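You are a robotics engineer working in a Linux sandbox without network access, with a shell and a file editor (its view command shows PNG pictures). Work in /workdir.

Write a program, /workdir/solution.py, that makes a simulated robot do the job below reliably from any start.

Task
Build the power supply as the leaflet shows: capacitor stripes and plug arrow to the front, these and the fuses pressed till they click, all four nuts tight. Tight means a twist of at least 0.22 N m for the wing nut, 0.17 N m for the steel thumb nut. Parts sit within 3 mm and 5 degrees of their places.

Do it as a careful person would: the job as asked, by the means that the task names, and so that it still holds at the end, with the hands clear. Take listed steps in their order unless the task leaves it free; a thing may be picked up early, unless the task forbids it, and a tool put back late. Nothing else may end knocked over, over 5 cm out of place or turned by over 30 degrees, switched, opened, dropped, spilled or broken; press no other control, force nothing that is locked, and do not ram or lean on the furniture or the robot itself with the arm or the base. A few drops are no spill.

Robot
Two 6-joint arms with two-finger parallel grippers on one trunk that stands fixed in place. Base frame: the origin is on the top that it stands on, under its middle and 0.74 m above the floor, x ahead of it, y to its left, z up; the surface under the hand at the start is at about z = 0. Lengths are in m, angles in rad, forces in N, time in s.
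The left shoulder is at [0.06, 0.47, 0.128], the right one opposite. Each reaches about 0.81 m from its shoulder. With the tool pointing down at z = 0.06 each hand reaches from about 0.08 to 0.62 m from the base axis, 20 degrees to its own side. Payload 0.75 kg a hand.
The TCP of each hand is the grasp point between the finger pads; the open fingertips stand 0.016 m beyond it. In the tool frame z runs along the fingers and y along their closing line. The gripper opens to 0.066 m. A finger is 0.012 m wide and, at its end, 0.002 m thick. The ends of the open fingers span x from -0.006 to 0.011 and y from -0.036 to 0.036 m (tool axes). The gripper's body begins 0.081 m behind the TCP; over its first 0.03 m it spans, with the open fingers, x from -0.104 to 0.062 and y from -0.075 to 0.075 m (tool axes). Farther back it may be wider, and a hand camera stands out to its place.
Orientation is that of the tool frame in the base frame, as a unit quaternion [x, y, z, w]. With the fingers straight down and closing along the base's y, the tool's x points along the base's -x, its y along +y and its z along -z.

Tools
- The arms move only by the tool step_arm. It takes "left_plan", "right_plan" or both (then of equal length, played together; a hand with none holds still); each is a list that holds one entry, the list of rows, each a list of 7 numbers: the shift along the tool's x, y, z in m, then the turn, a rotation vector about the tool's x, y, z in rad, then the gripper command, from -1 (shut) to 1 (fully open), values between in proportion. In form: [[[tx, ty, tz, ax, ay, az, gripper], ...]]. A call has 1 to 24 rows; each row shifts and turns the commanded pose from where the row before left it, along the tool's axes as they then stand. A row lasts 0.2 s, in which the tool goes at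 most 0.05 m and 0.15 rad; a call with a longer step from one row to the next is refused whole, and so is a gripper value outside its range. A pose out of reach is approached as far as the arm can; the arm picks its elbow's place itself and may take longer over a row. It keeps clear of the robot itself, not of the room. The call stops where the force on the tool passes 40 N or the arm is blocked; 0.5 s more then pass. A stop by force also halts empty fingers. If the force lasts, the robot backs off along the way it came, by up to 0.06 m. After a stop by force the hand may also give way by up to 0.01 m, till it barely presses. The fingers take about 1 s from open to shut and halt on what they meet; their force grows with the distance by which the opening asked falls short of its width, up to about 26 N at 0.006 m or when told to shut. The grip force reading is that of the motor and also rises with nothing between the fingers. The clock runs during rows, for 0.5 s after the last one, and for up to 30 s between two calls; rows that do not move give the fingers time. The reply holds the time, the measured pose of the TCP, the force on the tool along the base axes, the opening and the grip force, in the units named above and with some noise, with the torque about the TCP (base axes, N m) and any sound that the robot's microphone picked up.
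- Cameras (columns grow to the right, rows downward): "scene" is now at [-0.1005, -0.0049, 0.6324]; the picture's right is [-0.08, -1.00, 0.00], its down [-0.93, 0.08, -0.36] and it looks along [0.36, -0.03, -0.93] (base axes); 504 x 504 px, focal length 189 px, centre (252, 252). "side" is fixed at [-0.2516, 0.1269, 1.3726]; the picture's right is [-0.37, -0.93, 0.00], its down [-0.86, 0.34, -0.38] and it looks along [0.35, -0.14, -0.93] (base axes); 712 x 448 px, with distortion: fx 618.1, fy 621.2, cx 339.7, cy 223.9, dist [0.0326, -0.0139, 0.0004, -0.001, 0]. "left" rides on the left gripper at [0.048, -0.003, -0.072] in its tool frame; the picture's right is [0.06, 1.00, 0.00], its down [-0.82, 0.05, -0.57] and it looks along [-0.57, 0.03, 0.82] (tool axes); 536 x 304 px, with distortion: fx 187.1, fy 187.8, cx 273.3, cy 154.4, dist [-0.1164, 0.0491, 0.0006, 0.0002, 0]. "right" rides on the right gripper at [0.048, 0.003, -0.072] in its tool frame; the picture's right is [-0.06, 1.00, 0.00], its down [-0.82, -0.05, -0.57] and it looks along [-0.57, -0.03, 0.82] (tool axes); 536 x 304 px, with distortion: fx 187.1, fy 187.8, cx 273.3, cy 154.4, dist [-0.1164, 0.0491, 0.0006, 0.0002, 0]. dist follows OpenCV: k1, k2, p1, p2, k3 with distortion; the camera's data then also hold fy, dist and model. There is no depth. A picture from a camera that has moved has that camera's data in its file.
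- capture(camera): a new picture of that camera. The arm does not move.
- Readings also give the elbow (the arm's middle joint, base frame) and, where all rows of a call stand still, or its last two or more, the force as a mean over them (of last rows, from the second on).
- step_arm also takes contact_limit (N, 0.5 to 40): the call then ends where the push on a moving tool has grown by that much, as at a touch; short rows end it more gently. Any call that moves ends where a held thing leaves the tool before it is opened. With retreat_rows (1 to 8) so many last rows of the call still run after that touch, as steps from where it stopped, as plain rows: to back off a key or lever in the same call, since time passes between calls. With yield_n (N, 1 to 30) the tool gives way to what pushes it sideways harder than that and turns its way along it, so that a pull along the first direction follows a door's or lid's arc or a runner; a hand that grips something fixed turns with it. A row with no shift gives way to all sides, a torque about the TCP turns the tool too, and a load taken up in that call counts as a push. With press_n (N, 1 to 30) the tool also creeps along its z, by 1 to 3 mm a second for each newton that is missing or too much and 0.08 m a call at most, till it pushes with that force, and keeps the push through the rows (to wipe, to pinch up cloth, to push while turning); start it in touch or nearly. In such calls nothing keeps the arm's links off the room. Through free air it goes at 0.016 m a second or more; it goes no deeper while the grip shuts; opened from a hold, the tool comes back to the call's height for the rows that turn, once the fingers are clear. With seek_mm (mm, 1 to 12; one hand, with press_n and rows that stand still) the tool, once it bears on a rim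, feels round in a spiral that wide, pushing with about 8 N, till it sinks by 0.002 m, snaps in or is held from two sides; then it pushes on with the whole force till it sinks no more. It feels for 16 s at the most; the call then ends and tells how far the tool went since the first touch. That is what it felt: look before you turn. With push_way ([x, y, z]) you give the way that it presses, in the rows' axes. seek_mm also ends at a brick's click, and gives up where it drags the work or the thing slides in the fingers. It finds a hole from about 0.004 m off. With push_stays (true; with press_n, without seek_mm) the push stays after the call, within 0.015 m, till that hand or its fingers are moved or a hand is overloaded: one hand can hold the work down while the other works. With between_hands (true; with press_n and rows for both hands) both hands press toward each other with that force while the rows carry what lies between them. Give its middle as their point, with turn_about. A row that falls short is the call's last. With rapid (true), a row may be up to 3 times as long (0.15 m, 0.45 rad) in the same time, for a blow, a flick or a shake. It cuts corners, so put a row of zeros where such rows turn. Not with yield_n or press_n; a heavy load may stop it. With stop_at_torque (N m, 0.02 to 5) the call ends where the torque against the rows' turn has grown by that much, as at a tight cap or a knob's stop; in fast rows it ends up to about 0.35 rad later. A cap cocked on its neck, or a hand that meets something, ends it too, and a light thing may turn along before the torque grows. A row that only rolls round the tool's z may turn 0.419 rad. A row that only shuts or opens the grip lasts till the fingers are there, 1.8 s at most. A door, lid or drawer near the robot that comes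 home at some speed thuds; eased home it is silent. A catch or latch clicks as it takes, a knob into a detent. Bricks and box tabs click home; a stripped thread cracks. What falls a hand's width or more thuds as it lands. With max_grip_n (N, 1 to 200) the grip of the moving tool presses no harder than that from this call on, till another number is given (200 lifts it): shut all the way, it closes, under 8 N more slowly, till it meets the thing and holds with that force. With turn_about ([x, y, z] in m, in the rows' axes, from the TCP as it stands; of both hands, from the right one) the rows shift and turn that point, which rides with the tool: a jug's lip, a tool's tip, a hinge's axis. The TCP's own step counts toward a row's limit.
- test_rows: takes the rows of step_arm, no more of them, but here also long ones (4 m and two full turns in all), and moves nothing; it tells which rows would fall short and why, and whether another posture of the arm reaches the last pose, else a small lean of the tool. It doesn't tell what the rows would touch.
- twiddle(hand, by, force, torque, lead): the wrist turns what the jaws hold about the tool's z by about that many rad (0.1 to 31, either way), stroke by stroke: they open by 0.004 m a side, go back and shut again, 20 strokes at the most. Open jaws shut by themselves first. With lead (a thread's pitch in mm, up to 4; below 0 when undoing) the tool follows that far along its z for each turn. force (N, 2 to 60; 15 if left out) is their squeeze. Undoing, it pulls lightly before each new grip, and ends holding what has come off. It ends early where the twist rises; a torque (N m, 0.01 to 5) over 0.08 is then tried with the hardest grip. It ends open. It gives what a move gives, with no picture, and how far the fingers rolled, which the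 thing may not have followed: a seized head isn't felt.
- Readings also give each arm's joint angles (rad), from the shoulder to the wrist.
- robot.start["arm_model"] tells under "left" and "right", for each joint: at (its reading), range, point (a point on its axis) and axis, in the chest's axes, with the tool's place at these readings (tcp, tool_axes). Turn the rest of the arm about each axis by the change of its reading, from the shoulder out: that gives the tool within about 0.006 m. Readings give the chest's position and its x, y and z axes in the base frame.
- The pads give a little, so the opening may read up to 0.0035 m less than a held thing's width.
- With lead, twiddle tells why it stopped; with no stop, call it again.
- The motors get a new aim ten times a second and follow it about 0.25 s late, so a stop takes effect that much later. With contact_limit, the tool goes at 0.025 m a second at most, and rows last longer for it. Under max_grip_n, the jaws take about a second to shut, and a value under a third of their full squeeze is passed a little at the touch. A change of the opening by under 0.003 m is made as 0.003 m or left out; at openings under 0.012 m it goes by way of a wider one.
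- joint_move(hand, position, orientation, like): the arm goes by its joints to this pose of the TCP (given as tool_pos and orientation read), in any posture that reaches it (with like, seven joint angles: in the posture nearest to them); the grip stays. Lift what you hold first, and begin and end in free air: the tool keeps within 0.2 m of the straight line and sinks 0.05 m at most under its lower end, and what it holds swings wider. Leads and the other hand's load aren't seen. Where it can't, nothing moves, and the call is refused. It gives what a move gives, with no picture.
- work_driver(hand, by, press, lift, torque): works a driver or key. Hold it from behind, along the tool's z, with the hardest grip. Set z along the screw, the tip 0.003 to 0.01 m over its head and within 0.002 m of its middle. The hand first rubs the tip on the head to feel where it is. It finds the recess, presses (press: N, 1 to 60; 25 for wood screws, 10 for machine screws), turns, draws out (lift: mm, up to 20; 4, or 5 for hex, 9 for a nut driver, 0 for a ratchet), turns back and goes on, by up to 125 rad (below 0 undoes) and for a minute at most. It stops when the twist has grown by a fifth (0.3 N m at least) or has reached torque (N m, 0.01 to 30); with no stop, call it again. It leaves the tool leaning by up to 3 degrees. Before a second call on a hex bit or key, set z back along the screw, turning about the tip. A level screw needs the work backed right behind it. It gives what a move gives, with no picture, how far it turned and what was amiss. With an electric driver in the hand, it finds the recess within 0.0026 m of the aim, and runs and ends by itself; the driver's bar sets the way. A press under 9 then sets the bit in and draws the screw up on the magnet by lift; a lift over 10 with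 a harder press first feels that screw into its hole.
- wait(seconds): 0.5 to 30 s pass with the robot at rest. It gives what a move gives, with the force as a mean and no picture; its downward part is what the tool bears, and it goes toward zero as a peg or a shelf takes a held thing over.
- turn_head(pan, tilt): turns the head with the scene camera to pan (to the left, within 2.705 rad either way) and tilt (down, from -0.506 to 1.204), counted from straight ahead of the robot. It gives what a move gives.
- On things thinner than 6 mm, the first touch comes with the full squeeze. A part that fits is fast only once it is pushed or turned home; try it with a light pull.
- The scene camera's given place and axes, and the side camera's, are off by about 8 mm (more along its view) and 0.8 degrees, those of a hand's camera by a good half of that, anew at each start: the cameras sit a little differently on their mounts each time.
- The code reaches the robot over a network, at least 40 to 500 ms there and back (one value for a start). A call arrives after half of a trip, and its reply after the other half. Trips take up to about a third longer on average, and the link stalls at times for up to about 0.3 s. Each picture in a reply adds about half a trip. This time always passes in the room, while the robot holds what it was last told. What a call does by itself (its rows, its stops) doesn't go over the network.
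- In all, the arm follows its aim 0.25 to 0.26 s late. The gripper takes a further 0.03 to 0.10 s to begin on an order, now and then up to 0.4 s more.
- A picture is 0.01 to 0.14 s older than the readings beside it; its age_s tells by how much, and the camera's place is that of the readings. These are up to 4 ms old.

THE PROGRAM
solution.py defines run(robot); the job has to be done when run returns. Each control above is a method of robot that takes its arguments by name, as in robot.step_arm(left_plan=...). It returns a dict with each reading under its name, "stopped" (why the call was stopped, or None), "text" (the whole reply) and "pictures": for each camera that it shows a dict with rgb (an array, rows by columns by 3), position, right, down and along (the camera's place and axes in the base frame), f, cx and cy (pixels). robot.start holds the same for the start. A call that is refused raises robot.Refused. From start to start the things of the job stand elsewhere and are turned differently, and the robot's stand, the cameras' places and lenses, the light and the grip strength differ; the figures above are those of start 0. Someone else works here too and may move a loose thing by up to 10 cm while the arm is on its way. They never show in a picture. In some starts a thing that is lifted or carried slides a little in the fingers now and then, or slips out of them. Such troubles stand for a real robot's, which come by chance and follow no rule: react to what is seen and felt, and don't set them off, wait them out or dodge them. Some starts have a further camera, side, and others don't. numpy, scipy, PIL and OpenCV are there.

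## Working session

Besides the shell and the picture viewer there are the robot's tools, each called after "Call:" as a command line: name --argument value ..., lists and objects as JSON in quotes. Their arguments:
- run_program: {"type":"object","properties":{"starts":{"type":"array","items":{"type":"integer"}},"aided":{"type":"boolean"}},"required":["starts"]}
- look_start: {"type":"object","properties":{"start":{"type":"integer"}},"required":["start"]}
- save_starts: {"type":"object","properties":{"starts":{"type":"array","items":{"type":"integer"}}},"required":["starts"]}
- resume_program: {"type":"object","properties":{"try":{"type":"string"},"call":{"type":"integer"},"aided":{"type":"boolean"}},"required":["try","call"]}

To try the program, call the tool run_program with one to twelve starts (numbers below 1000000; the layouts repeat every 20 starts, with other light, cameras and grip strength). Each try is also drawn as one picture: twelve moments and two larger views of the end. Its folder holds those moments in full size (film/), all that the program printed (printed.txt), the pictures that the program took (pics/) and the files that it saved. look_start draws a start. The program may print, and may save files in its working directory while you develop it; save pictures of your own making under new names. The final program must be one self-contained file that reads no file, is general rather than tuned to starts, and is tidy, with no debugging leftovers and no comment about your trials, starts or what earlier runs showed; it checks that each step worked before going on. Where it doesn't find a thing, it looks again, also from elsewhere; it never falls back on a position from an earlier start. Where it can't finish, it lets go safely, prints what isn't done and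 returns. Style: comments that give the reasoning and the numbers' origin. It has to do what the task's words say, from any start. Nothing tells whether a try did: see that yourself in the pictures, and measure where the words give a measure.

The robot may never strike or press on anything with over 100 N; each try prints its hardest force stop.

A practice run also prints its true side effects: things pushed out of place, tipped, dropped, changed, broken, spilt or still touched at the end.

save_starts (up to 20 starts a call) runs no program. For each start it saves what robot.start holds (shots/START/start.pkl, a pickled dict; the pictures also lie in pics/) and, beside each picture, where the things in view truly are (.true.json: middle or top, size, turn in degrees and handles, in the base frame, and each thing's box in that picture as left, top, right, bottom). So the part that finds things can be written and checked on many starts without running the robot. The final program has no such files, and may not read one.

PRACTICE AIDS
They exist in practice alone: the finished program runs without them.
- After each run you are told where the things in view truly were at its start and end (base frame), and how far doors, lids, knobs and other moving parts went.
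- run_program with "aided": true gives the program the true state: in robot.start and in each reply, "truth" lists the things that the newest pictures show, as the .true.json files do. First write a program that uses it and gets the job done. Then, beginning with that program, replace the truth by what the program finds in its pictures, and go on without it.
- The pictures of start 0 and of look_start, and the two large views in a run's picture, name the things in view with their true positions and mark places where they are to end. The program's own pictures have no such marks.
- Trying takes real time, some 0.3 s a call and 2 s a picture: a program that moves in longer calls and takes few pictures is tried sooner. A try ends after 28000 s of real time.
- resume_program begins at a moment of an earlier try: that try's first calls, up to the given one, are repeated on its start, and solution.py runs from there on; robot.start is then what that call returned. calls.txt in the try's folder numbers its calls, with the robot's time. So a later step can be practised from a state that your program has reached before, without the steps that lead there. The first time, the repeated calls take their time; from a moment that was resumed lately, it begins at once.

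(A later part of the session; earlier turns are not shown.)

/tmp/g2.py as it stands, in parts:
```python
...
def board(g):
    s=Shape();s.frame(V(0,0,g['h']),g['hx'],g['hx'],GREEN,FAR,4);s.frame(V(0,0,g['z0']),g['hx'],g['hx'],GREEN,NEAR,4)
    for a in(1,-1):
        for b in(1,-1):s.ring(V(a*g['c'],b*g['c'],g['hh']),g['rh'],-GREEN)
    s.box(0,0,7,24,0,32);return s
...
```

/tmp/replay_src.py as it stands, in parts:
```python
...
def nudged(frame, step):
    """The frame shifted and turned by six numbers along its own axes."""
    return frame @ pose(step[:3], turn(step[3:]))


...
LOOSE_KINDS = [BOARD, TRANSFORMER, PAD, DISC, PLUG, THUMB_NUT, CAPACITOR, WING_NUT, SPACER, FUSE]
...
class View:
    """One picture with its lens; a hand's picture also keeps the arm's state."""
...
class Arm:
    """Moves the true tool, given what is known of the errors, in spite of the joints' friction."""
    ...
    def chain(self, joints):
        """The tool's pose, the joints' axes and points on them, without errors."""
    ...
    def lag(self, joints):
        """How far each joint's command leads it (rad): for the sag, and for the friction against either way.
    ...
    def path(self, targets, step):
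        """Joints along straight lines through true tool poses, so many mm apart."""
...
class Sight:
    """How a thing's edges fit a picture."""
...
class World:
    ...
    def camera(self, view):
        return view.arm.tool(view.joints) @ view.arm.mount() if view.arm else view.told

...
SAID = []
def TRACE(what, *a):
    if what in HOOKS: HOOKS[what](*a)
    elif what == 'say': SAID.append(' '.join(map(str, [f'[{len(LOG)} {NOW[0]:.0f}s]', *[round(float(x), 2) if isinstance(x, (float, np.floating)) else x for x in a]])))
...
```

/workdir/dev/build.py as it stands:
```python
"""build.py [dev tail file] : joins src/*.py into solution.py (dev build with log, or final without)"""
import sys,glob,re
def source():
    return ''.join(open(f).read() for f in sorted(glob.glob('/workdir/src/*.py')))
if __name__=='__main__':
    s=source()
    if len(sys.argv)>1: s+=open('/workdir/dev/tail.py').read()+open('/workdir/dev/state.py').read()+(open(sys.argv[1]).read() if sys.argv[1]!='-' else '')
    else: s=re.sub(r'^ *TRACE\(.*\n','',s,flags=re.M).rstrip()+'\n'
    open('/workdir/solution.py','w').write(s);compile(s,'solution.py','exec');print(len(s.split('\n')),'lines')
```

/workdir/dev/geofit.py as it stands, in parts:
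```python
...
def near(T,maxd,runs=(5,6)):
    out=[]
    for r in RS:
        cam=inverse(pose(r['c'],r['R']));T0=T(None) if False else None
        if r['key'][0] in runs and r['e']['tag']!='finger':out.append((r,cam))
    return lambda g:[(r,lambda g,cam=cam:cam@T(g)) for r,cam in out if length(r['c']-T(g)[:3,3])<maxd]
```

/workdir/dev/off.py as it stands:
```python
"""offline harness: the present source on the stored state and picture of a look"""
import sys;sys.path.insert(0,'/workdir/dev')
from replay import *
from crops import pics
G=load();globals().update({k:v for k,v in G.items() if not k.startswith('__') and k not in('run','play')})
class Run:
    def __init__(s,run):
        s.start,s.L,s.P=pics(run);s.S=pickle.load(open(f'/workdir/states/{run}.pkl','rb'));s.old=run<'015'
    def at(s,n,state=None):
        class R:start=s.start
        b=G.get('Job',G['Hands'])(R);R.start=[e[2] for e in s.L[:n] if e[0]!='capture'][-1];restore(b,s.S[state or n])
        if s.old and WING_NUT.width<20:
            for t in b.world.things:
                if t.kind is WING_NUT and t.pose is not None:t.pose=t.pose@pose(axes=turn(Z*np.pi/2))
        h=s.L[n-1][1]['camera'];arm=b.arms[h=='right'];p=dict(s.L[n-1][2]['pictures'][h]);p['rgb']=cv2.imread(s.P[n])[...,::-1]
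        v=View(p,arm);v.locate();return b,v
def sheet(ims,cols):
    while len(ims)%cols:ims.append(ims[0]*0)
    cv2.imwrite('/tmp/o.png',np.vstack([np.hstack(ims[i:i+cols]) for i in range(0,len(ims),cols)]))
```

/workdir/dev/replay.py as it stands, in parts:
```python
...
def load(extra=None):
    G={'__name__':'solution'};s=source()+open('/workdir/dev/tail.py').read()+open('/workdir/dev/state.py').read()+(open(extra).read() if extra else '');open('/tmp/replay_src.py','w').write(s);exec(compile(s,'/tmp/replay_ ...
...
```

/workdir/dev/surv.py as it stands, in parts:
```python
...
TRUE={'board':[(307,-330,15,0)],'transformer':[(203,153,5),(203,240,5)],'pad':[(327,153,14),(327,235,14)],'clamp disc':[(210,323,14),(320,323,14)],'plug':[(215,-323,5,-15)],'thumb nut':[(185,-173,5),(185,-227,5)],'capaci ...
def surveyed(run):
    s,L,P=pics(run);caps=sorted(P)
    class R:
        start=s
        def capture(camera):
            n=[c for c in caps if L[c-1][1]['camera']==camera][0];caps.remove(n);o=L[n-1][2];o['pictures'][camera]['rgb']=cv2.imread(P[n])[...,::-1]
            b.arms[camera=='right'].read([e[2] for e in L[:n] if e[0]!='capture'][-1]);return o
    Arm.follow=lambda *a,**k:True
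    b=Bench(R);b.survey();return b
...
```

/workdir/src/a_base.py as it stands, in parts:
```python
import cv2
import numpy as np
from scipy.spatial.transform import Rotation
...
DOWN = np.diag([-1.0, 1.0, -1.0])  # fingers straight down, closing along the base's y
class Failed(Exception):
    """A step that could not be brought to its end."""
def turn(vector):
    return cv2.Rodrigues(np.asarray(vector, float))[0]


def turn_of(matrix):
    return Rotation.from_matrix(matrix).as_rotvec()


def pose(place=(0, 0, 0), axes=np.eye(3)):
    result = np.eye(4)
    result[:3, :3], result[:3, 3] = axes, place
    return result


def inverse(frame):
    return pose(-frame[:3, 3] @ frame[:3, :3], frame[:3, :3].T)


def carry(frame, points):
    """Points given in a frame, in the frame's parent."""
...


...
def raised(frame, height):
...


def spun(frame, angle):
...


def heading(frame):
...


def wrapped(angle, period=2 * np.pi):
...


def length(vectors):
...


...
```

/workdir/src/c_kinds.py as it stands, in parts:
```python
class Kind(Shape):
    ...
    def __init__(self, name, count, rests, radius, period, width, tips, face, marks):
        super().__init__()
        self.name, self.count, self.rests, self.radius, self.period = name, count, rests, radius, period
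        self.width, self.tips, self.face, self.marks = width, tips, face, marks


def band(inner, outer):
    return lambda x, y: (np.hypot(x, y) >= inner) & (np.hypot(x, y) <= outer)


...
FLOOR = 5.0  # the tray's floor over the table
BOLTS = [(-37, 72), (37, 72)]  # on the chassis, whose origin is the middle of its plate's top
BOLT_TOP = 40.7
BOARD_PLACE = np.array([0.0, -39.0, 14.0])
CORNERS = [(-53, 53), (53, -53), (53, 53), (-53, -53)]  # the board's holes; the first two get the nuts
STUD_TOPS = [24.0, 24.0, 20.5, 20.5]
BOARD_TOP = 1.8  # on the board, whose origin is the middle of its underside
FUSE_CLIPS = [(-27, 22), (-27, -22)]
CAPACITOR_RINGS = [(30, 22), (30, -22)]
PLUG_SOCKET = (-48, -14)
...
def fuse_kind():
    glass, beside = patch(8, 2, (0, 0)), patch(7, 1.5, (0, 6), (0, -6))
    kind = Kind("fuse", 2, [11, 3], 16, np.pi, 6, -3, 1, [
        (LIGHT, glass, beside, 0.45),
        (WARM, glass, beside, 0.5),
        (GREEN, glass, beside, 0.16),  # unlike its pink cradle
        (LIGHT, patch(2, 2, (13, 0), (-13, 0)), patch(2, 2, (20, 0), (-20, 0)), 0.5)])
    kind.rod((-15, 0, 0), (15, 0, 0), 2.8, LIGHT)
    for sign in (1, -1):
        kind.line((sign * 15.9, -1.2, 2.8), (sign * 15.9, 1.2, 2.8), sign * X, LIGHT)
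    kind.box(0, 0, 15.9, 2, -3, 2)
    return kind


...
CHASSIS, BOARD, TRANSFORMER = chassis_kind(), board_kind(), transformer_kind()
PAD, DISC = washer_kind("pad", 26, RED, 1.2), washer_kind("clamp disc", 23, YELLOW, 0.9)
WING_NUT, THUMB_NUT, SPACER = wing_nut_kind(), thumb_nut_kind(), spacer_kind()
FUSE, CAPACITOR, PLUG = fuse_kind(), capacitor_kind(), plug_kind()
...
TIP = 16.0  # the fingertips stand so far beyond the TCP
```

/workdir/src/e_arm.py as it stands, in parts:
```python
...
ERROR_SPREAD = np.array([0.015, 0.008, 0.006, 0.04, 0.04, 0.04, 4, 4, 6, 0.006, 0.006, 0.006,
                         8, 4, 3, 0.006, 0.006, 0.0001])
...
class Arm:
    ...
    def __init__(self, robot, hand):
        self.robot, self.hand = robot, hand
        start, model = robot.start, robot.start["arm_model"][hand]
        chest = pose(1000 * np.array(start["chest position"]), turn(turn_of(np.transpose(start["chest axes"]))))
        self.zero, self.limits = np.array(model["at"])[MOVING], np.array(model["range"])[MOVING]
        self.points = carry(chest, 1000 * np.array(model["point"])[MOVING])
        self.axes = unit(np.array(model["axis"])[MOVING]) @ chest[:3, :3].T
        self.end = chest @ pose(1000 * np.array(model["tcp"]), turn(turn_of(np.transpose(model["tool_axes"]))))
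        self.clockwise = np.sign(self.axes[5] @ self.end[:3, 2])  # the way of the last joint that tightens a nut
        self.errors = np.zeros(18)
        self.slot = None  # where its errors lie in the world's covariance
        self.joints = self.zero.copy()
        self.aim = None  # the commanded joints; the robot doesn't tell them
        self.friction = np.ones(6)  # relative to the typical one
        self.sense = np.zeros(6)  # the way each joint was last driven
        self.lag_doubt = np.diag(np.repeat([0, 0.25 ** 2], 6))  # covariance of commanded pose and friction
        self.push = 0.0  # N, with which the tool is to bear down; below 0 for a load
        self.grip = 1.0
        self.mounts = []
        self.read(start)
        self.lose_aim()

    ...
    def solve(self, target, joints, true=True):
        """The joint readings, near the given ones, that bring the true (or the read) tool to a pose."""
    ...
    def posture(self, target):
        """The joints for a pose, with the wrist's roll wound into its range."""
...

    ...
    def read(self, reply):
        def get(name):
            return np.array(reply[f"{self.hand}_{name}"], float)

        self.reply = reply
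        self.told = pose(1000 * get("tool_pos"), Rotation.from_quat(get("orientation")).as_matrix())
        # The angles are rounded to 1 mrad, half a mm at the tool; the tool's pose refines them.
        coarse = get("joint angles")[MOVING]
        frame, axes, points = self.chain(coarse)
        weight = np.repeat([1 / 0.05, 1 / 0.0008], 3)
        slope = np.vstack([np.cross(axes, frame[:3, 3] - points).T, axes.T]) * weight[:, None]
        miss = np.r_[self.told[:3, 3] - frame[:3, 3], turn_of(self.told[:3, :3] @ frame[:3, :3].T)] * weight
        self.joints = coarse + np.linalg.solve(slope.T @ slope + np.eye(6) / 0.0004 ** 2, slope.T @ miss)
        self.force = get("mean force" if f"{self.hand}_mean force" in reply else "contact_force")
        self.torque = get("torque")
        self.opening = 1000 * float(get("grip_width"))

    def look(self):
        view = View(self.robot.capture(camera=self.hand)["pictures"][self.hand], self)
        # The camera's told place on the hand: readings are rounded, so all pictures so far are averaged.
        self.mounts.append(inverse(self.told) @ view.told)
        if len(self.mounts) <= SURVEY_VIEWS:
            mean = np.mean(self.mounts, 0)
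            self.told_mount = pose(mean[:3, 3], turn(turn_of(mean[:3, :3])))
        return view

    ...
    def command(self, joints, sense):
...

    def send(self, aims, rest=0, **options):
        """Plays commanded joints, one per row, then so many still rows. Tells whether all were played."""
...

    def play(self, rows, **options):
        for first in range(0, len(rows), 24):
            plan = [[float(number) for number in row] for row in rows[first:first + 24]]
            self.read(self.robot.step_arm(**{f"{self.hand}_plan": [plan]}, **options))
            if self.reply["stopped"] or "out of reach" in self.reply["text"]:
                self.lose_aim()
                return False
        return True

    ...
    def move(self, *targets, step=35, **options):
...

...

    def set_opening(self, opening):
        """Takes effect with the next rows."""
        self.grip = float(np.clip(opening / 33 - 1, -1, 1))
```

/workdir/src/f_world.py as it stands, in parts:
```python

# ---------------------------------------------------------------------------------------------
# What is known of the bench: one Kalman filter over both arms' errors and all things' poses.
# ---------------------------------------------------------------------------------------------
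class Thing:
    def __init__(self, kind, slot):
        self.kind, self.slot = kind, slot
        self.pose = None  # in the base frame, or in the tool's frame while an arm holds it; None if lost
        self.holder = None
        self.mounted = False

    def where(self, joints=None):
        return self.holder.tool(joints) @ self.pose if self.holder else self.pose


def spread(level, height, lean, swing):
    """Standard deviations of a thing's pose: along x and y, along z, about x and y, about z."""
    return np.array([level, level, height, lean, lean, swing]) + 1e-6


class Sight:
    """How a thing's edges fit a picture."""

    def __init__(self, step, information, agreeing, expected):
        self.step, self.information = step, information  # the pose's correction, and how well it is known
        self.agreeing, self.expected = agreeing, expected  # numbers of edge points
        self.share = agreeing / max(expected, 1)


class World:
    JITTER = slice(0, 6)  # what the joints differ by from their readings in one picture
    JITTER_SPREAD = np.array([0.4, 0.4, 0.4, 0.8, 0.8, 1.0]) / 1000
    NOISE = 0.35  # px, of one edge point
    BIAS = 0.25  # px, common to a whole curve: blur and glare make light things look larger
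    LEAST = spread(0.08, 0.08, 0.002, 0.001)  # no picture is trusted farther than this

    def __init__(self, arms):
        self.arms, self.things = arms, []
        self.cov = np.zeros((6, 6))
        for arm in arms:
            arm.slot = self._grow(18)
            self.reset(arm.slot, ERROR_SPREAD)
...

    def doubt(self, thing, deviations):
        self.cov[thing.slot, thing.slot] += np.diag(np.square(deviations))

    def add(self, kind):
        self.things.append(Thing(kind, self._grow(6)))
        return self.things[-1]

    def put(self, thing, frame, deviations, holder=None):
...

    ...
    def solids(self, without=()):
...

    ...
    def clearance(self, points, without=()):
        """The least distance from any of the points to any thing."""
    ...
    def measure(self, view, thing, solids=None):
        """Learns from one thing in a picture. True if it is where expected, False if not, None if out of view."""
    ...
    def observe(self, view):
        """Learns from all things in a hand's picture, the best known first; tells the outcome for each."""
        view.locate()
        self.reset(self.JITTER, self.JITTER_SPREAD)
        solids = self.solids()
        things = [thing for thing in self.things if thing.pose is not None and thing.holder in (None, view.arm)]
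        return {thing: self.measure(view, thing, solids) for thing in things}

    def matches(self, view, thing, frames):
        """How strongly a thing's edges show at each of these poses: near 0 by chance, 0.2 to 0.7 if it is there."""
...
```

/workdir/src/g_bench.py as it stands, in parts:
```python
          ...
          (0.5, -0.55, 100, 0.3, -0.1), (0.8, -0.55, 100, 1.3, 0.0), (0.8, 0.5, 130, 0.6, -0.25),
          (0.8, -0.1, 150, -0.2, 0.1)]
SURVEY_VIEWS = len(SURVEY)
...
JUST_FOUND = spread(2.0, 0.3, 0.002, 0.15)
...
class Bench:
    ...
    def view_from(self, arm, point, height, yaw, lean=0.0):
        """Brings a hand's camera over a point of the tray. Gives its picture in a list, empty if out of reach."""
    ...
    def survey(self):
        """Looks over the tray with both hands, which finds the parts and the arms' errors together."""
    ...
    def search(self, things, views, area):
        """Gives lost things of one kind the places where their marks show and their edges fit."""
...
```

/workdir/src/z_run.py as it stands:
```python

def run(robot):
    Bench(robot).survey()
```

```bash
cd /workdir && cp -r src /tmp/src_before_job && python3 - <<'E'
def sub(p,*pairs):
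    s=open(p).read()
    for a,b in pairs:
        assert s.count(a)==1,(p,a,s.count(a));s=s.replace(a,b)
    open(p,'w').write(s)
sub('src/a_base.py',("import cv2\n",'''"""Builds the power supply in the leaflet's order.

The arms' readings are off by some mm and degrees, while the holes leave about half a mm of play.
So the hands' cameras measure everything: a model of each part's edges is fitted to the pictures,
and one filter learns from these fits both where the parts are and what the arms' errors are. What
error is left is taken care of by touch: short steps down, and a fresh try where a part stalls.

Every step is checked: a grip by the fingers' opening and a picture, a fit by the depth reached,
a push fit by its click, and a nut by the twist that the wrist bears.
"""
import cv2
'''))
sub('src/c_kinds.py',("""        self.width, self.tips, self.face, self.marks = width, tips, face, marks
""","""        self.width, self.tips, self.face, self.marks = width, tips, face, marks

    @property
    def top(self):
        return (self.solids[:, 2] + self.solids[:, 5]).max()
"""),('np.pi, 6, -3, 1, [','np.pi, 6, -4.5, 1, ['))
sub('src/e_arm.py',("""        self.grip = 1.0
""","""        self.grip = 1.0
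        self.first_rows = []  # to be played ahead of the next move
        self.clicks = 0  # heard so far
"""),
("""        self.reply = reply
""","""        self.reply = self.listen(reply)
"""),
("""    def look(self):
        view = View(self.robot.capture(camera=self.hand)["pictures"][self.hand], self)
""","""    def listen(self, reply):
        self.clicks += any(sound in str(reply.get("heard")) for sound in ("snap", "click"))
        return reply

    def wound(self):
        \"\"\"How far the wrist is rolled from the middle of its range, the way that tightens a nut.\"\"\"
        return self.clockwise * self.joints[5]

    def look(self):
        view = View(self.listen(self.robot.capture(camera=self.hand))["pictures"][self.hand], self)
"""),
("""    def play(self, rows, **options):
""","""    def play(self, rows, **options):
        rows, self.first_rows = self.first_rows + rows, []
"""),
("""    def set_opening(self, opening):
        \"\"\"Takes effect with the next rows.\"\"\"
        self.grip = float(np.clip(opening / 33 - 1, -1, 1))
""","""    def relax(self, rest=0):
        \"\"\"Takes the lead out of the command, so that the tool bears on nothing and gives way to all sides.\"\"\"
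        self.push, self.sense = 0.0, np.zeros(6)
        return self.send([self.command(self.joints, self.sense)], rest)

    def set_opening(self, opening, wait=True):
        \"\"\"Takes effect with the next move, which may wait for the fingers.\"\"\"
        self.grip = float(np.clip(opening / 33 - 1, -1, 1))
        self.first_rows = [[0, 0, 0, 0, 0, 0, self.grip]] * wait
"""))
sub('src/f_world.py',("""        self.mounted = False
""","""        self.mounted = False
        self.last_place = None  # of a lost thing
"""),
("""        return self.holder.tool(joints) @ self.pose if self.holder else self.pose
""","""        return self.holder.tool(joints) @ self.pose if self.holder else self.pose

    def lose(self):
        self.last_place = self.where()[:3, 3]
        self.pose, self.holder, self.mounted = None, None, False
"""),
("""    def add(self, kind):""","""    def jolt(self, deviations):
        \"\"\"Allows for a slide of the chassis with all that is mounted, and for a little play between these.\"\"\"
        slope, chassis = np.zeros((len(self.cov), 6)), self.things[0]
        for thing in [chassis, *(thing for thing in self.things if thing.mounted)]:
            together = np.eye(6)
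            together[:3, 3:] = np.cross(np.eye(3), thing.pose[:3, 3] - chassis.pose[:3, 3]).T
            slope[thing.slot] = np.kron(np.eye(2), thing.pose[:3, :3].T) @ together * deviations
            self.doubt(thing, deviations / 4)
        self.cov += slope @ slope.T

    def add(self, kind):"""),
("""        things = [thing for thing in self.things if thing.pose is not None and thing.holder in (None, view.arm)]
        return {thing: self.measure(view, thing, solids) for thing in things}
""","""        self.doubt(view.arm, ERROR_SPREAD / 500)  # the errors change a little with the posture
        # The cues of the other kinds hold against the blue tray only, not against the chassis.
        plain = (BOARD, TRANSFORMER, CAPACITOR, PLUG, FUSE)
        return {thing: self.measure(view, thing, solids) for thing in self.things
                if thing.pose is not None and not thing.holder and (thing.kind in plain or not thing.mounted)}
"""),
("""    def doubt(self, thing, deviations):
        self.cov[thing.slot, thing.slot] +=""","""    def doubt(self, owner, deviations):
        self.cov[owner.slot, owner.slot] +="""))
sub('src/g_bench.py',("(0.8, -0.1, 150, -0.2, 0.1)]","(0.8, -0.1, 150, -0.2, 0.1), (0.88, -0.65, 110, 0.0, 0.0)]"))
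open('src/h_hands.py','w').write('''

# ---------------------------------------------------------------------------------------------
# Taking and carrying.
# ---------------------------------------------------------------------------------------------
JUST_PLACED = spread(0.6, 0.5, 0.01, 0.03)
JOLT = spread(0.3, 0.0, 0.0, 0.002)  # the chassis has some play in its corner brackets
ON_TARGET = np.array([1.4, 2.2, 2.0])  # how far open fingers may be off, along the tool's axes


def hand_points(opening):
    """Points on the fingers, which widen and thicken toward their roots, and under the gripper's body."""
    points = [(x, y, -81) for x in (-100, -50, 0, 60) for y in (-75, 0, 75)]
    for rise in (0, 4, 8, 14, 20, 28, 36, 44, 52, 70):
        for x in np.linspace(-2.5 - 0.38 * rise, 7 + 0.25 * rise, 4):
            for y in np.linspace(0, 2.5 + 0.47 * rise, 3) + opening / 2:
                points += [(x, y, TIP - rise), (x, -y, TIP - rise)]
    return np.array(points)


def spins(period):
    """The turns about z that leave a thing of this period as it was."""
    return np.arange(0, 2 * np.pi - 0.01, period or np.pi / 12)


def pinch(frame, angle, tips, ahead=1.5):
    """The upright tool over a frame's origin, with the fingertips at that height in the frame.

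    The pads' middle lies about 1.5 mm along the tool's x; by default that comes over the origin.
    """
    return pose(frame[:3, 3], turn(Z * angle)) @ pose((ahead, 0, tips + TIP), DOWN)


class Hands(Bench):
    """Finds, takes, carries and lets go. One arm works at a time, while the other keeps to its end of the tray."""

    def __init__(self, robot):
        super().__init__(robot)
        self.arm = self.arms[0]
        self.view = None  # its newest picture
        self.held = None
        self.span = 0.0  # the opening with which the held thing was taken
        self.stands = []  # (kind, pose) of all that was taken from a holder, which stays behind

    def use_arm_at(self, point):
        arm = self.arms[int(carry(inverse(self.chassis.pose), point)[1] < 0)]
        if arm is not self.arm:
            self.park()
            self.arm = arm

    def park(self):
        self.travel(self.parking[self.arm], 66)

    def look(self):
        self.view = self.arm.look()
        outcome = self.world.observe(self.view)
        TRACE('look', self, self.view, outcome)
        return outcome

    def height_seen(self, thing, heights):
        """By which of these heights a thing has to be raised to fit the newest picture, and how well it then does."""
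        frame = thing.where(self.view.joints)
        scores = self.world.matches(self.view, thing, [raised(frame, height) for height in heights])
        best = np.argmax(scores - 0.03 * np.minimum(abs(heights), 2))  # in doubt it has stayed
        TRACE('say', '  height', thing.kind.name, heights[best], scores[best], scores[np.argmin(abs(heights))])
        return heights[best], scores[best]

    def find(self, thing):
        """Looks for a lost thing from several sides: round its last place first, then all over the tray."""
        ends = [self.parking[arm][:3, 3] for arm in sorted(self.arms, key=lambda arm: arm is not self.arm)]
        middle = self.chassis.pose[:3, 3]
        spots = [middle + share * (end - middle) for end in ends for share in (0.6, 1.0)]
        square = np.array([[1, 1], [1, -1], [-1, -1], [-1, 1]])
        for spot in spots if thing.last_place is None else [thing.last_place, *spots]:
            self.use_arm_at(spot)
            self.rise(110)
            self.arm.set_opening(66, wait=False)
            centre = np.array([np.clip(spot[0], middle[0] - 30, middle[0] + 30), spot[1], 0])
            views = [view for x, y, yaw in ((0, 50, -0.9), (-50, 0, 0), (50, 0, 0), (0, -50, 0.9))
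                     for view in self.view_from(self.arm, centre + (x, y, 0), 110, yaw)]
            for view in views:
                self.world.observe(view)
            if views:
                self.search([thing], views, spot[:2] + 120 * square)
            TRACE('say', 'FIND', thing.kind.name, spot, thing.pose is not None and thing.pose[:3, 3])
            if thing.pose is not None:
                return
        raise Failed(f"the {thing.kind.name} was not found")

    def merit(self, tool, opening, without):
        """How good a pose is for the hand: first room for the fingers, then a wrist near its usual roll."""
        try:
            roll = self.arm.posture(tool)[5]
            self.arm.posture(raised(tool, 50))
        except Failed:
            return -np.inf
        room = self.world.clearance(carry(tool, hand_points(opening)), without)
        return min(room, 8) - abs(heading(tool @ pose(axes=DOWN))) - 20 * max(abs(roll) - 2.6, 0)

    def go(self, *targets, step):
        if not self.arm.move(*targets, step=step):
            raise Failed(f"the hand was stopped on its way ({self.arm.reply['stopped']})")

    def rise(self, height):
        tool = self.arm.tool()
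        if tool[2, 3] < height - 2:
            self.go(raised(tool, height - tool[2, 3]), step=15)

    def travel(self, target, opening=None):
        """Up, across and down, with hand and load over all that stands between."""
        start, held = self.arm.tool(), [self.held] if self.held else []
        points = np.vstack([hand_points(66), *(carry(t.pose, t.kind.edges[:, :3] * (1, 1, 0)) for t in held)])
        line = np.linspace(start[:3, 3], target[:3, 3], 2 + int(length(target[:2, 3] - start[:2, 3]) / 10))
        # The tallest loose part may have been moved since it was seen, so the way is never lower than that.
        height = FLOOR + CAPACITOR.top + 12 + points[:, 2].max()
        while height < 150 and min(self.world.clearance(points @ end[:3, :3].T + (x, y, height), held)
                                   for x, y, _ in line for end in (start, target)) < 12:
            height += 8
        self.rise(height)
        if opening:
            self.arm.set_opening(opening, wait=False)
        # The corner is given twice, so that the trailing arm doesn't cut it.
        self.go(*[raised(target, height - target[2, 3])] * (2 if target[2, 3] < height - 1 else 0), target, step=25)

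    def approach(self, target):
        """Brings the open fingers down to the pose that a function gives from the newest pictures.

        The joints stick too much for small corrections, so a miss is mended by coming down anew.
        """
        arm, bias = self.arm, np.zeros(3)
        for attempt in range(6):
            miss = (inverse(target()) @ arm.tool())[:3, 3]
            TRACE('say', '  approach', attempt, miss)
            if (abs(miss) < ON_TARGET * (1 + 0.15 * attempt * (attempt > 2))).all():
                return
            if attempt:
                bias -= np.clip(target()[:3, :3] @ miss / 2, -1, 1)
            goal = pose(bias) @ target()
            self.go(*[raised(goal, 8)] * (2 if miss[2] > -8 else 0), goal, step=4.5)
            self.look()
        raise Failed("the fingers did not get into place")

    def shut(self, kind):
        """Tells whether the fingers then span the kind's width, less what the pads give."""
        self.arm.set_opening(0)
        self.arm.relax()
        self.span = self.arm.opening
        return abs(self.span - (kind.width - 1.3)) < 2.4

    def confirm(self, thing):
        """Makes sure by the newest picture that a loose thing is where it is thought to be."""
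        seen, score = self.world.measure(self.view, thing), self.world.matches(self.view, thing, [thing.pose])[0]
        TRACE('say', '  confirm', seen, score)
        if not seen and score < 0.25:
            self.decoys.append(thing.pose[:3, 3])
            thing.lose()
            raise Failed(f"the {thing.kind.name} is no longer where it was")

    def pick(self, thing, goal):
        """Takes a thing with a grip that also leaves room for the hand at the thing's goal."""
        self.use_arm_at(thing.pose[:3, 3])
        arm, kind, world = self.arm, thing.kind, self.world
        opening = min(kind.width + 14, 66)
        tips = max(kind.tips, FLOOR - 1 - thing.pose[2, 3])  # off its holder, the tips just touch the floor
        ahead = 0.7 if kind in (WING_NUT, THUMB_NUT) else 1.5  # a nut has to turn about the wrist's axis

        def grasp(frame, spin):
            return pinch(frame, heading(frame) + spin, tips, ahead)

        def merit(spin):
            there = [self.merit(grasp(goal, spin + more), kind.width + 6, [thing])
                     for more in spins(kind.period)] if kind.period else [0]
            return max(there) + self.merit(grasp(thing.pose, spin), opening, [thing])

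        spin = max(spins(kind.period and np.pi), key=merit)
        self.travel(raised(grasp(thing.pose, spin), kind.top - tips + 20), opening)
        self.look()
        self.confirm(thing)
        self.approach(lambda: grasp(thing.pose, spin))
        self.confirm(thing)
        if not self.shut(kind):
            thing.lose()
            raise Failed(f"the fingers missed the {kind.name}")
        if kind is SPACER or len(kind.rests) > 1:
            self.stands.append((kind, thing.pose))

        # The fingers centre what they take, and square it if it has flat sides; a picture tells the rest.
        held = inverse(arm.tool()) @ (thing.pose if kind.period else spun(thing.pose, spin))
        held[1, 3] = 0
        squared = kind in (BOARD, PLUG, FUSE)
        if squared:
            held = spun(held, wrapped(heading(held), np.pi))
        world.put(thing, held, np.array([0.5, 0.2, 0.1, 0.005, 0.005, 0.01 if squared else 0.07]), arm)
        self.held, thing.mounted = thing, False
        self.look()
        seen = world.measure(self.view, thing)
        TRACE('say', '  taken', seen, self.span, held[:3, 3], thing.pose[:3, 3])
        arm.push = -3.0 if kind is TRANSFORMER else 0.0  # its weight
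        self.go(raised(arm.tool(), 25), step=4)
        self.check_hold()
        world.doubt(thing, spread(0.1, 0.2, 0.004, 0.005))
        seen = world.measure(self.view, thing)
        TRACE('say', '  lifted', seen, arm.opening, thing.pose[:3, 3], turn_of(held[:3, :3].T @ thing.pose[:3, :3]) * 57.3)

    def check_grip(self):
        if abs(self.arm.opening - self.span) > 1.8:
            raise Failed(f"the {self.held.kind.name} slipped")

    def check_hold(self):
        """Makes sure that the thing is still held, and sees how far it has slid along the fingers."""
        thing = self.held
        self.check_grip()
        outcome = self.look()
        depth = TIP - thing.pose[2, 3] + thing.kind.top - 1.5  # after that it would be out of the fingers
        rise, score = self.height_seen(thing, np.arange(5, -max(depth, 1), -0.5))
        if score > 0.15:
            thing.pose = raised(thing.pose, -rise)
        return outcome

    def let_go(self, frame):
        """Opens by little, since neighbours are near, and backs off upward."""
        arm = self.arm
        self.world.put(self.held, frame, JUST_PLACED)
        self.held, arm.push = None, 0.0
        arm.set_opening(arm.opening + 8.5)
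        self.go(raised(arm.tool(), 30), step=6)

    def step_down(self, target, height, end, stride):
        """One step toward a pose, from so high over it to 2.5 mm under the end. False if something is in the way.

        The arm yields 1 mm to some 1.3 to 3 N, so a short step only touches what it meets.
        """
        start, goal = self.arm.tool()[2, 3], max(height - stride, end - 2.5)
        self.arm.move(raised(target, goal), step=stride / 2.4, free=False)
        return start - self.arm.tool()[2, 3] > 0.4 * (height - goal)

    def free_spot(self):
        """Where the held thing can be laid down: the board on its stand, all else on bare floor near by."""
        thing, here = self.held, self.held.where()
        if thing.kind is BOARD:
            return [frame for kind, frame in self.stands if kind is BOARD][-1]
        outline = self.tray.astype(np.float32)

        def merit(spot):
            room = min(cv2.pointPolygonTest(outline, tuple(spot), True) - 10,
                       self.world.clearance(np.array([[*spot, FLOOR + 10]]), [thing]),
                       *(length(spot - frame[:2, 3]) - kind.radius for kind, frame in self.stands))
            return min(room - thing.kind.radius, 14) - length(spot - here[:2, 3]) / 50

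        side = np.sign(self.parking[self.arm][1, 3] - self.chassis.pose[1, 3])
        spots = carry(self.chassis.pose, [(x, side * y, 0) for x in range(-96, 97, 8) for y in range(140, 380, 8)])
        return pose((*max(spots[:, :2], key=merit), FLOOR + thing.kind.rests[-1]))

    def free_hand(self):
        """After a mishap: lays down what the fingers still hold, and takes them out of the way."""
        arm, thing = self.arm, self.held
        arm.relax(rest=5)  # fingers that have lost their thing take a second to meet
        TRACE('say', 'free hand', arm.opening)
        if thing and arm.opening > 1.2:
            target = self.free_spot() @ inverse(thing.pose)
            self.go(raised(arm.tool(), 15), step=4)
            self.travel(raised(target, 25))
            while (height := arm.tool()[2, 3] - target[2, 3]) > -2 and self.step_down(target, height, -2, 4):
                pass
            self.let_go(thing.where())
        else:
            arm.set_opening(arm.opening + 10)
        if thing:
            self.held = None
            thing.lose()
        self.rise(110)
''')
open('src/i_job.py','w').write('''

# ---------------------------------------------------------------------------------------------
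# The job.
# ---------------------------------------------------------------------------------------------
class Seat:
    """A part's place on the chassis or the board. Its entry is the height over it at which the two first meet."""

    def __init__(self, kind, base, place, entry, angle=0.0):
        self.kind, self.base, self.place, self.entry = kind, base, pose(place, turn(Z * angle)), entry


def leaflet():
    """All seats, in the leaflet's order. The heights are the thicknesses of the parts below, added up."""
    studs = [(x, y + BOARD_PLACE[1], top) for (x, y), top in zip(CORNERS, STUD_TOPS)]
    on_board = BOARD_PLACE[2] + BOARD_TOP
    return [
        *(Seat(kind, CHASSIS, (x, y, z), BOLT_TOP - z)
          for kind, z in ((PAD, 0), (TRANSFORMER, 3), (DISC, 30.6), (WING_NUT, 33.7)) for x, y in BOLTS),
        *(Seat(SPACER, CHASSIS, (x, y, 0), top) for x, y, top in studs),
        Seat(BOARD, CHASSIS, BOARD_PLACE, max(STUD_TOPS) - BOARD_PLACE[2]),
        *(Seat(THUMB_NUT, CHASSIS, (x, y, on_board), top - on_board) for x, y, top in studs[:2]),
        *(Seat(FUSE, BOARD, (x, y, 9), 6, np.pi / 2) for x, y in FUSE_CLIPS),
        *(Seat(CAPACITOR, BOARD, (x, y, BOARD_TOP), 4.5) for x, y in CAPACITOR_RINGS),
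        Seat(PLUG, BOARD, (*PLUG_SOCKET, BOARD_TOP), 7)]


TIGHT = {WING_NUT: 0.22, THUMB_NUT: 0.17}  # N m, from the task
# The turn after which a nut offers the same grip again (two wings, ten flats), and the opening
# with which the fingers pass round it.
REGRIP = {WING_NUT: (np.pi, 44), THUMB_NUT: (np.pi / 5, 33)}
STROKE = (-2.85, 1.6)  # rad; the wrist's range is 3.05 either way, and the rest is kept for tightening
RUN_DOWN = 38.0  # rad; either nut takes six turns from the thread's start to its seat
SNUG = 0.12  # N m; three times what the wrist's friction reads
# How high a push fit stands over its seat before the click, and from where down it is surely in its guide.
PUSH_FITS = {FUSE: (3.0, 4.8), CAPACITOR: (1.1, 3.2), PLUG: (1.5, 5.9)}


class Job(Hands):
    """Mounts the parts one by one."""

    def __init__(self, robot):
        super().__init__(robot)
        self.seats = leaflet()  # those still empty; the first is being worked on
        self.spin = 0.0  # which of its like ways round the held part is to go in

    def build(self):
        self.survey()
        while self.seats:
            self.mount(next(t for t in self.world.things if t.kind is self.seats[0].kind and not t.mounted))
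            self.seats.pop(0)

    def mount(self, thing):
        """Takes a part to its seat and makes it fast; after a mishap, begins again from where the part then is."""
        fit = self.start_nut if thing.kind in TIGHT else self.press_in if thing.kind in PUSH_FITS else self.slip_on
        TRACE('say', '=====', thing.kind.name)
        for _ in range(6):
            if thing.pose is None:
                self.find(thing)
            try:
                self.pick(thing, self.seat())
                fit(thing)
                break
            except Failed as mishap:
                print(f"Trying again: {mishap}")
                TRACE('say', 'MISHAP', mishap)
                self.recover()
        else:
            raise Failed(f"the {thing.kind.name} could not be fitted")
        if thing.kind in TIGHT:
            self.screw_down(thing)

    def recover(self):
        try:
            self.free_hand()
        except Failed:  # the thing may slip out while it is being laid down
            self.free_hand()

    # Bringing a part to its seat

    def base(self):
        return next(thing for thing in self.world.things if thing.kind is self.seats[0].base)

    def seat(self):
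        return self.base().pose @ self.seats[0].place

    def target(self, height=0.0):
        """The tool's pose with the held part so high over its seat."""
        return raised(spun(self.seat(), self.spin), height) @ inverse(self.held.pose)

    def offset(self):
        """Where the held part is, counted from its seat."""
        return self.held.where()[:3, 3] - self.seat()[:3, 3]

    def bring(self, thing):
        """Carries the held part to just over its entry."""
        arm, entry = self.arm, self.seats[0].entry

        def merit(spin):
            tool = spun(self.seat(), spin) @ inverse(thing.pose)
            if thing.kind in TIGHT:  # wound back, for a long first stroke
                return -abs(arm.clockwise * wrapped(arm.solve(tool, arm.joints)[5]) - STROKE[0] - 0.1)
            return self.merit(tool, thing.kind.width + 6, [thing, self.base()])

        self.spin = max(spins(0 if thing.kind in TIGHT else thing.kind.period), key=merit)
        self.travel(self.target(entry + 20))
        seen = self.check_hold()[self.base()]
        self.go(self.target(entry + 4), step=3)
        seen = self.check_hold()[self.base()] or seen
        TRACE('say', '  over', seen, self.offset())

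    def lower(self, end, enough, within=np.inf):
        """Lowers the held part to so high over its seat; a stall under the second height counts as well.

        The joints stop with half a mm of scatter, which is about the play. So a part that stalls,
        or ends farther aside than it may, is lifted and comes down again: first against its
        miss, then also on a spiral round the aim, in case that is off.
        """
        entry, bias = self.seats[0].entry, np.zeros(3)
        for attempt in range(14):
            aside = 0.45 * np.sqrt(max(attempt - 2, 0)) * turn(Z * 2.4 * attempt) @ X
            while (height := self.offset()[2]) > end + 1:
                # Past the threads' starts and steps, in the top 11 mm, the strides are longer.
                sank = self.step_down(pose(bias + aside) @ self.target(), height, end, 4 if height > entry - 11 else 8)
                TRACE('say', '  lower', attempt, self.offset(), self.arm.force.round(), '' if sank else 'STALL')
                self.check_grip()
                if not sank:
                    break
            miss = self.offset() - aside
            if miss[2] < enough and abs(miss[:2]).max() < within + 0.1 * attempt:
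                return
            bias[:2] -= np.clip(miss[:2] / 2, -0.6, 0.6)
            self.lift(5)
        raise Failed(f"the {self.held.kind.name} did not go down to its seat")

    def lift(self, height):
        self.arm.move(self.target(self.offset()[2] + height), step=2.5, free=False)
        self.world.jolt(JOLT / 2)
        self.check_hold()

    def leave(self, thing, height=0.0):
        """Lets go of the part at its seat, and looks that it stays."""
        self.let_go(raised(spun(self.seat(), self.spin), height))
        thing.mounted = True
        self.world.jolt(JOLT)
        seen = self.look().get(thing)
        TRACE('say', '  left', seen, self.height_seen(thing, np.arange(-2, 2.1)), (inverse(self.seat()) @ thing.pose)[:3, 3])

    def slip_on(self, thing):
        """Threads a part on its bolt or studs. The thin ones slide down the last mm, where the fingertips end."""
        self.bring(thing)
        under = TIP - thing.pose[2, 3]
        end = under + 1.5 if under > -1.5 else 0
        self.lower(end, end + 2.5)
        self.leave(thing)

    # Push fits

    def bear(self, target, forces):
        """Pushes down toward a pose, harder each time, till it clicks or the hand slides past the pose."""
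        arm, clicks = self.arm, self.arm.clicks
        for arm.push in forces:
            arm.move(raised(target, arm.tool()[2, 3] - target[2, 3] - 1), free=False, rest=2)
            TRACE('say', '  bear', arm.push, (arm.tool() - target)[:3, 3], arm.force.round())
            if arm.clicks > clicks or arm.tool()[2, 3] < target[2, 3] - 2:
                break
        arm.relax()

    def press_in(self, thing):
        """Pushes a part home in the fingers and, if it slides in these before it clicks, with their tips."""
        arm, kind = self.arm, thing.kind
        proud, guided = PUSH_FITS[kind]
        self.bring(thing)
        clicks = arm.clicks
        for _ in range(3):
            # The clips' end stops leave a fuse little play, and it tilts in the fingers rather than stall.
            self.lower(proud, guided, 0.6 if kind is FUSE else np.inf)
            if arm.clicks == clicks:
                self.bear(self.target(), (12, 19, 26))
            if arm.clicks > clicks or kind is FUSE:
                break
            self.check_hold()
            if self.offset()[2] < proud + 2:
                break
            self.lift(6)
        else:
            raise Failed(f"the {kind.name} did not go into its socket")
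        self.leave(thing, proud * (arm.clicks == clicks))
        if arm.clicks == clicks:
            arm.set_opening(0)
            top = pinch(self.seat(), heading(arm.tool()) + np.pi, kind.top + 0.5, 2.0)
            for forces in ((18, 25, 31), (28, 35)):  # the task's push fits take 25 N at the most
                self.go(raised(top, proud + 2), step=4)
                self.bear(top, forces)
                self.go(raised(top, 15), step=5)
                if arm.clicks > clicks:
                    self.world.put(thing, spun(self.seat(), self.spin), JUST_PLACED)
                    return
            self.world.doubt(thing, JUST_FOUND)
            raise Failed(f"the {kind.name} did not click")

    # Nuts

    def start_nut(self, nut):
        """Sets a nut on its thread and gives it a first stroke under a light push."""
        arm = self.arm
        self.bring(nut)
        for _ in range(4):
            self.lower(3.5, 7.6)  # a nut rests 4.5 to 6 mm over its seat, or a little more on its chamfer
            arm.move(self.target(self.offset()[2] - 2), free=False)
            start = arm.wound()
            free = arm.roll(STROKE[1] - start, stop_at_torque=SNUG)
            TRACE('say', '  first stroke', free, self.offset(), arm.torque[2], arm.opening, arm.force.round())
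            self.check_grip()
            if free and self.offset()[2] < 6.3:  # lower than it could lie on the bolt's end
                self.world.put(nut, raised(self.seat(), self.offset()[2]), JUST_PLACED)
                self.held, nut.mounted = None, True
                return
            arm.roll(start - arm.wound())
            self.lift(6)
        raise Failed(f"the {nut.kind.name} did not catch its thread")

    def regrip(self, nut, limit, ahead):
        """Lets go of the nut, rolls back toward that limit and takes it again, squarely and low."""
        arm = self.arm
        period, opening = REGRIP[nut.kind]
        back = max((arm.wound() - limit) // period, 0) * period
        for _ in range(4):
            arm.set_opening(opening)
            arm.roll(-back)
            self.world.jolt(JOLT / 2)
            angle = heading(arm.tool()) + np.pi
            self.approach(lambda: pinch(self.seat(), angle, 3.5, ahead))
            if self.shut(nut.kind):
                return
            TRACE('say', '  MISGRIP', self.span)
            back = 0.8 * np.sign(arm.wound() + 1.5)  # it met the wings
        raise Failed(f"the fingers found no hold on the {nut.kind.name}")

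    def is_down(self, nut):
        """Whether a picture shows the nut in the fingers on its seat."""
        nut.pose = pose(self.seat()[:3, 3], turn(Z * heading(self.arm.tool())))
        self.look()
        return self.height_seen(nut, np.arange(-1, 7, 0.5))[0] < 2.5

    def screw_down(self, nut):
        """Runs a nut down stroke by stroke, and tightens it."""
        arm, turned, idle = self.arm, STROKE[1] - STROKE[0], [0.04]
        # The twist aimed at is well over the one asked for; it is lowered only if the grip can't bear it.
        margins = [1.45, 1.3, 1.2, 1.12]
        arm.relax()
        for _ in range(24):
            self.regrip(nut, STROKE[0], 1.0)
            start = arm.wound()
            free = arm.roll(STROKE[1] - start, stop_at_torque=SNUG)
            turned += arm.wound() - start
            TRACE('say', '  stroke', turned, free, carry(inverse(arm.tool()), self.seat()[:3, 3]), arm.torque[2], self.span, arm.opening, arm.force.round())
            if free:
                idle.append(arm.torque[2])
            elif self.is_down(nut) or turned > 0.85 * RUN_DOWN:
                self.regrip(nut, 0.0, 2.2)  # nearer the pads' edge, the twist would squeeze the nut out
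                if self.tighten(np.clip(np.median(idle), 0.03, 0.1) + margins.pop(0) * TIGHT[nut.kind]):
                    arm.set_opening(REGRIP[nut.kind][1])
                    self.go(raised(arm.tool(), 30), step=6)
                    self.world.jolt(2 * JOLT)
                    self.look()
                    return
                if not margins:
                    break
        raise Failed(f"the {nut.kind.name} did not come tight")

    def tighten(self, twist):
        """Turns on in small steps till the wrist reads this twist. False if the grip gives way first.

        The seat takes up some 0.05 N m per step. A wing nut's hub slips at about 0.15 N m, and
        half a rad later the fingers bear on the wings.
        """
        arm = self.arm
        for _ in range(17):
            arm.roll(0.08, rest=1)
            readings = [arm.torque[2]]
            while len(readings) < 3 and np.mean(readings) > twist - 0.02:  # one reading is off by 0.025 N m
                arm.send([], rest=1)
                readings.append(arm.torque[2])
            TRACE('say', '  tighten', twist, np.array(readings), arm.opening, carry(inverse(arm.tool()), self.seat()[:3, 3]))
            if abs(arm.opening - self.span) > 1.6:
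                break
            if np.mean(readings) > twist:
                return True
        return False
''')
open('src/z_run.py','w').write('''

def run(robot):
    job = Job(robot)
    try:
        job.build()
        job.park()
        print("The power supply is built.")
    except (Failed, robot.Refused) as reason:
        print(f"Stopped: {reason}. Not done: {', '.join(seat.kind.name for seat in job.seats) or 'parking the hands'}.")
        TRACE('say', 'STOPPED', traceback.format_exc())
        if job.chassis.pose is not None:
            try:
                job.recover()
                job.park()
            except (Failed, robot.Refused) as further:
                print(f"The hand stays where it is: {further}.")
''')
E
python3 dev/build.py -
```

```text
1730 lines
```

```bash
cd /workdir && export OMP_NUM_THREADS=1 OPENBLAS_NUM_THREADS=1 && cat > dev/sub.py <<'E'
def sub(p,*pairs):
    p='/workdir/src/'+p+'.py';s=open(p).read()
    for a,b in pairs:
        assert s.count(a)==1,(p,a,s.count(a));s=s.replace(a,b)
    open(p,'w').write(s)
E
python3 - <<'E'
import sys;sys.path.insert(0,'dev')
from sub import sub
sub('h_hands',("""        outcome = self.world.observe(self.view)
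        TRACE('look', self, self.view, outcome)
        return outcome
""","""        self.seen = self.world.observe(self.view)
        TRACE('look', self, self.view, self.seen)
"""),
("""        self.view = None  # its newest picture
""","""        self.view, self.seen = None, {}  # its newest picture, and which things this shows where expected
"""),
("seen, score = self.world.measure(self.view, thing), self","seen, score = self.seen[thing], self"),
("        outcome = self.look()\n","        self.look()\n"),("        return outcome\n",""),
("""        arm = self.arm
        self.world.put(self.held, frame, JUST_PLACED)
        self.held, arm.push = None, 0.0
        arm.set_opening(arm.opening + 8.5)
        self.go(raised(arm.tool(), 30), step=6)
""","""        arm, thing = self.arm, self.held
        self.world.put(thing, frame, JUST_PLACED)
        self.held, arm.push = None, 0.0
        arm.set_opening(arm.opening + 8.5)
        self.go(raised(arm.tool(), frame[2, 3] + thing.kind.top + 16 + TIP - arm.tool()[2, 3]), step=6)
"""))
sub('i_job',("""        seen = self.check_hold()[self.base()]
        self.go(self.target(entry + 4), step=3)
        seen = self.check_hold()[self.base()] or seen
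""","""        self.check_hold()
        seen = self.seen[self.base()]
        self.go(self.target(entry + 4), step=3)
        self.check_hold()
        seen = seen, self.seen[self.base()]
"""),
("""        seen = self.look().get(thing)
""","""        self.look()
        seen = self.seen.get(thing)
"""),
("""        for arm.push in forces:
""","""        for force in forces:
            arm.push = force
"""),("raised(top, proud + 2)","raised(top, proud + 3)"))
E
sed -i 's/^def surveyed(run):/def surveyed(run):\n    if run<"015":del SURVEY[10:]/' dev/surv.py
cat > dev/mock.py <<'E'
"""mock.py SEED [trouble rate]: the job's logic on a crude stand-in for the robot (catches Python errors only)"""
import sys;sys.path.insert(0,'/workdir/dev')
from surv import *
rng=np.random.default_rng(int(sys.argv[1]));RATE=float(sys.argv[2])
START=pickle.load(open('/workdir/runs/013_start3/log.pkl','rb'))[0]
class T:
    def __init__(s,k,q):s.kind=k;s.pose=pose(q[:3],turn(Z*np.radians(q[3] if len(q)>3 else 0)));s.turned=0;s.clicked=False
TH=[T(CHASSIS,(266,-15,14))]+[T(k,q) for k in LOOSE_KINDS for q in TRUE[k.name]]
def rest(t,p):
    for s in leaflet():
        f=(TH[0] if s.base is CHASSIS else TH[1]).pose@s.place
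        if s.kind is t.kind and length(f[:2,3]-p[:2])<8:
            if length(f[:2,3]-p[:2])>1.3 and t.pose[2,3]>f[2,3]+s.entry-.5:return f[2,3]+s.entry
            return f[2,3]+(5.5*max(1-t.turned/38,0) if t.kind in TIGHT else PUSH_FITS[t.kind][0]*(not t.clicked) if t.kind in PUSH_FITS else 0)
    return FLOOR+t.kind.rests[0 if any(length(p[:2]-q[:2])<4 for q in TRUE[t.kind.name]) else -1]
class Fake:
    start=START
    class Refused(Exception):pass
    def __init__(s):
        s.A={h:Arm(s,h) for h in('left','right')};s.o=dict(START);s.o['pictures']={};s.t=0
        for h,a in s.A.items():a.cmd=a.chain(a.aim)[0];a.cam=inverse(a.told)@View(START['pictures'][h]).told;a.held=None
    def step_arm(s,stop_at_torque=None,**k):
        (h,(rows,)),=k.items();h=h[:-5];a=s.A[h];o=dict(s.o);o['stopped']=None;tq=0.04;assert 0<len(rows)<=24
        for r in rows:
            r=np.array(r);roll=not r[:5].any();assert length(r[:3])<=.05 and length(r[3:6])<=(.419 if roll else .15) and abs(r[6])<=1
            s.t+=.2;a.cmd=nudged(a.cmd,np.r_[r[:3]*1000,r[3:6]]);q=a.solve(a.cmd,a.joints);sag,fr=a.lag(q);a.joints=np.clip(a.joints,q-sag-fr,q-sag+fr);assert abs(a.joints[5])<3.05
            F=a.tool();want=(r[6]+1)*33;near=[t for t in TH[1:] if length(t.pose[:2,3]-F[:2,3])<6 and F[2,3]-TIP<t.pose[2,3]+t.kind.top];near.sort(key=lambda t:-t.pose[2,3]);t=a.held;over=0
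            if t and want>a.opening:t.pose[2,3]=rest(t,t.pose[:3,3]);a.held=None
            elif t:
                P=F@a.rel;over=rest(t,P[:3,3])-P[2,3];on=t.kind in TIGHT and abs(P[1,3])<130 and (over>-.1 or t.turned)
                if on and roll:
                    t.turned=max(t.turned+r[5],0);tq+=max(t.turned-38,0)*.6
                    if stop_at_torque and tq>.16:o['stopped']='torque';a.cmd=F;break
                if t.turned:t.pose[2,3]=rest(t,t.pose[:3,3])
                else:t.pose=raised(P,max(over,0))
                if over<-8 and abs(P[1,3]+15)>150 and rng.random()<RATE/10:
                    if rng.random()<.5:a.opening-=2.5
                    else:t.pose[2,3]=rest(t,P[:3,3]);a.held=None;a.opening=0;o['stopped']='left';a.cmd=F;break
            elif near and want<near[0].kind.width<a.opening:a.held=near[0];a.rel=inverse(F)@near[0].pose;a.rel[1,3]=0;a.opening=near[0].kind.width-1.2
            elif near and a.opening<1:t=near[0];over=t.pose[2,3]+t.kind.top+TIP-F[2,3]
            if not a.held:a.opening=want
            if over>0:
                a.joints=a.solve(raised(F,over),a.joints)
                if t.kind in PUSH_FITS and over>6 and not t.clicked and rng.random()<.25-RATE*.6:t.clicked=True;o['heard']='snap'
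        F=a.tool();s.t+=.9
        u={'time_s':s.t,h+'_tool_pos':F[:3,3]/1000,h+'_orientation':Rotation.from_matrix(F[:3,:3]).as_quat(),h+'_joint angles':np.insert(a.joints,2,0),h+'_grip_width':a.opening/1000,h+'_torque':[0,0,tq+rng.normal()*.02]};s.o.update(u);o.update(u);o['text']='time_s';return o
    def capture(s,camera):
        a=s.A[camera];F=a.tool()@a.cam;s.t+=.6
        return dict(text='',pictures={camera:{**START['pictures'][camera],'position':F[:3,3]/1000,'right':F[:3,0],'down':F[:3,1],'along':F[:3,2]}})
def nearest(kind,f):return min((t for t in TH if t.kind is kind),key=lambda t:length(t.pose[:3,3]-f[:3,3]))
def sight(w,view,kind,f,prior,solids):
    if length(w.camera(view)[:3,3]-f[:3,3])>200+2.5*kind.radius:return None
    t=nearest(kind,f)
    if kind.radius<30 and 25<length(view.arm.tool()[:3,3]-t.pose[:3,3])<75 and abs(f[1,3]+15)>150 and t.pose[2,3]<17 and rng.random()<RATE/5:t.pose[:2,3]+=(14,14);t.pose[2,3]=rest(t,t.pose[:3,3])
    d=carry(inverse(f),t.pose[:3,3]);I=np.diag([4,4,4,1,1,1e4*(kind is CHASSIS)])
    return Sight(np.linalg.solve(I+np.linalg.inv(prior),I@np.r_[d,0,0,wrapped(heading(t.pose)-heading(f))]),I,40*(length(d)<8+kind.radius/5),40)
World.sight=sight
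World.matches=lambda w,v,t,F:np.array([.5*np.exp(-length(nearest(t.kind,f).pose[:3,3]-f[:3,3])**2/4) for f in F])
World.candidates=lambda w,views,kind,area,h,n:[(1,t.pose.copy()) for t in TH if t.kind is kind and abs(t.pose[2,3]-h)<2 and (t.pose[:2,3]>area.min(0)-2).all() and (t.pose[:2,3]<area.max(0)+2).all()]
G['run'](Fake());open('/tmp/said.txt','w').write('\n'.join(SAID))
if 'Traceback' in ''.join(SAID):print([s for s in SAID if 'Traceback' in s][0][-1200:])
E
time python3 dev/mock.py 0 0
```

```text
Trying again: the fuse did not click
Trying again: the fuse is no longer where it was
Stopped: the fuse was not found. Not done: fuse, fuse, capacitor, capacitor, plug.
end 658 1118.7000000000564 27
[656 1113s] STOPPED Traceback (most recent call last):
  File "/tmp/replay_src.py", line 1675, in run
    job.build()
    ~~~~~~~~~^^
  File "/tmp/replay_src.py", line 1425, in build
    self.mount(next(t for t in self.world.things if t.kind is self.seats[0].kind and not t.mounted))
    ~~~~~~~~~~^^^^^^^^^^^^^^^^^^^^^^^^^^^^^^^^^^^^^^^^^^^^^^^^^^^^^^^^^^^^^^^^^^^^^^^^^^^^^^^^^^^^^^
  File "/tmp/replay_src.py", line 1434, in mount
    self.find(thing)
    ~~~~~~~~~^^^^^^^
  File "/tmp/replay_src.py", line 1193, in find
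    raise Failed(f"the {thing.kind.name} was not found")
solution.Failed: the fuse was not found

real	0m27.767s
user	0m27.462s
sys	0m0.169s
```

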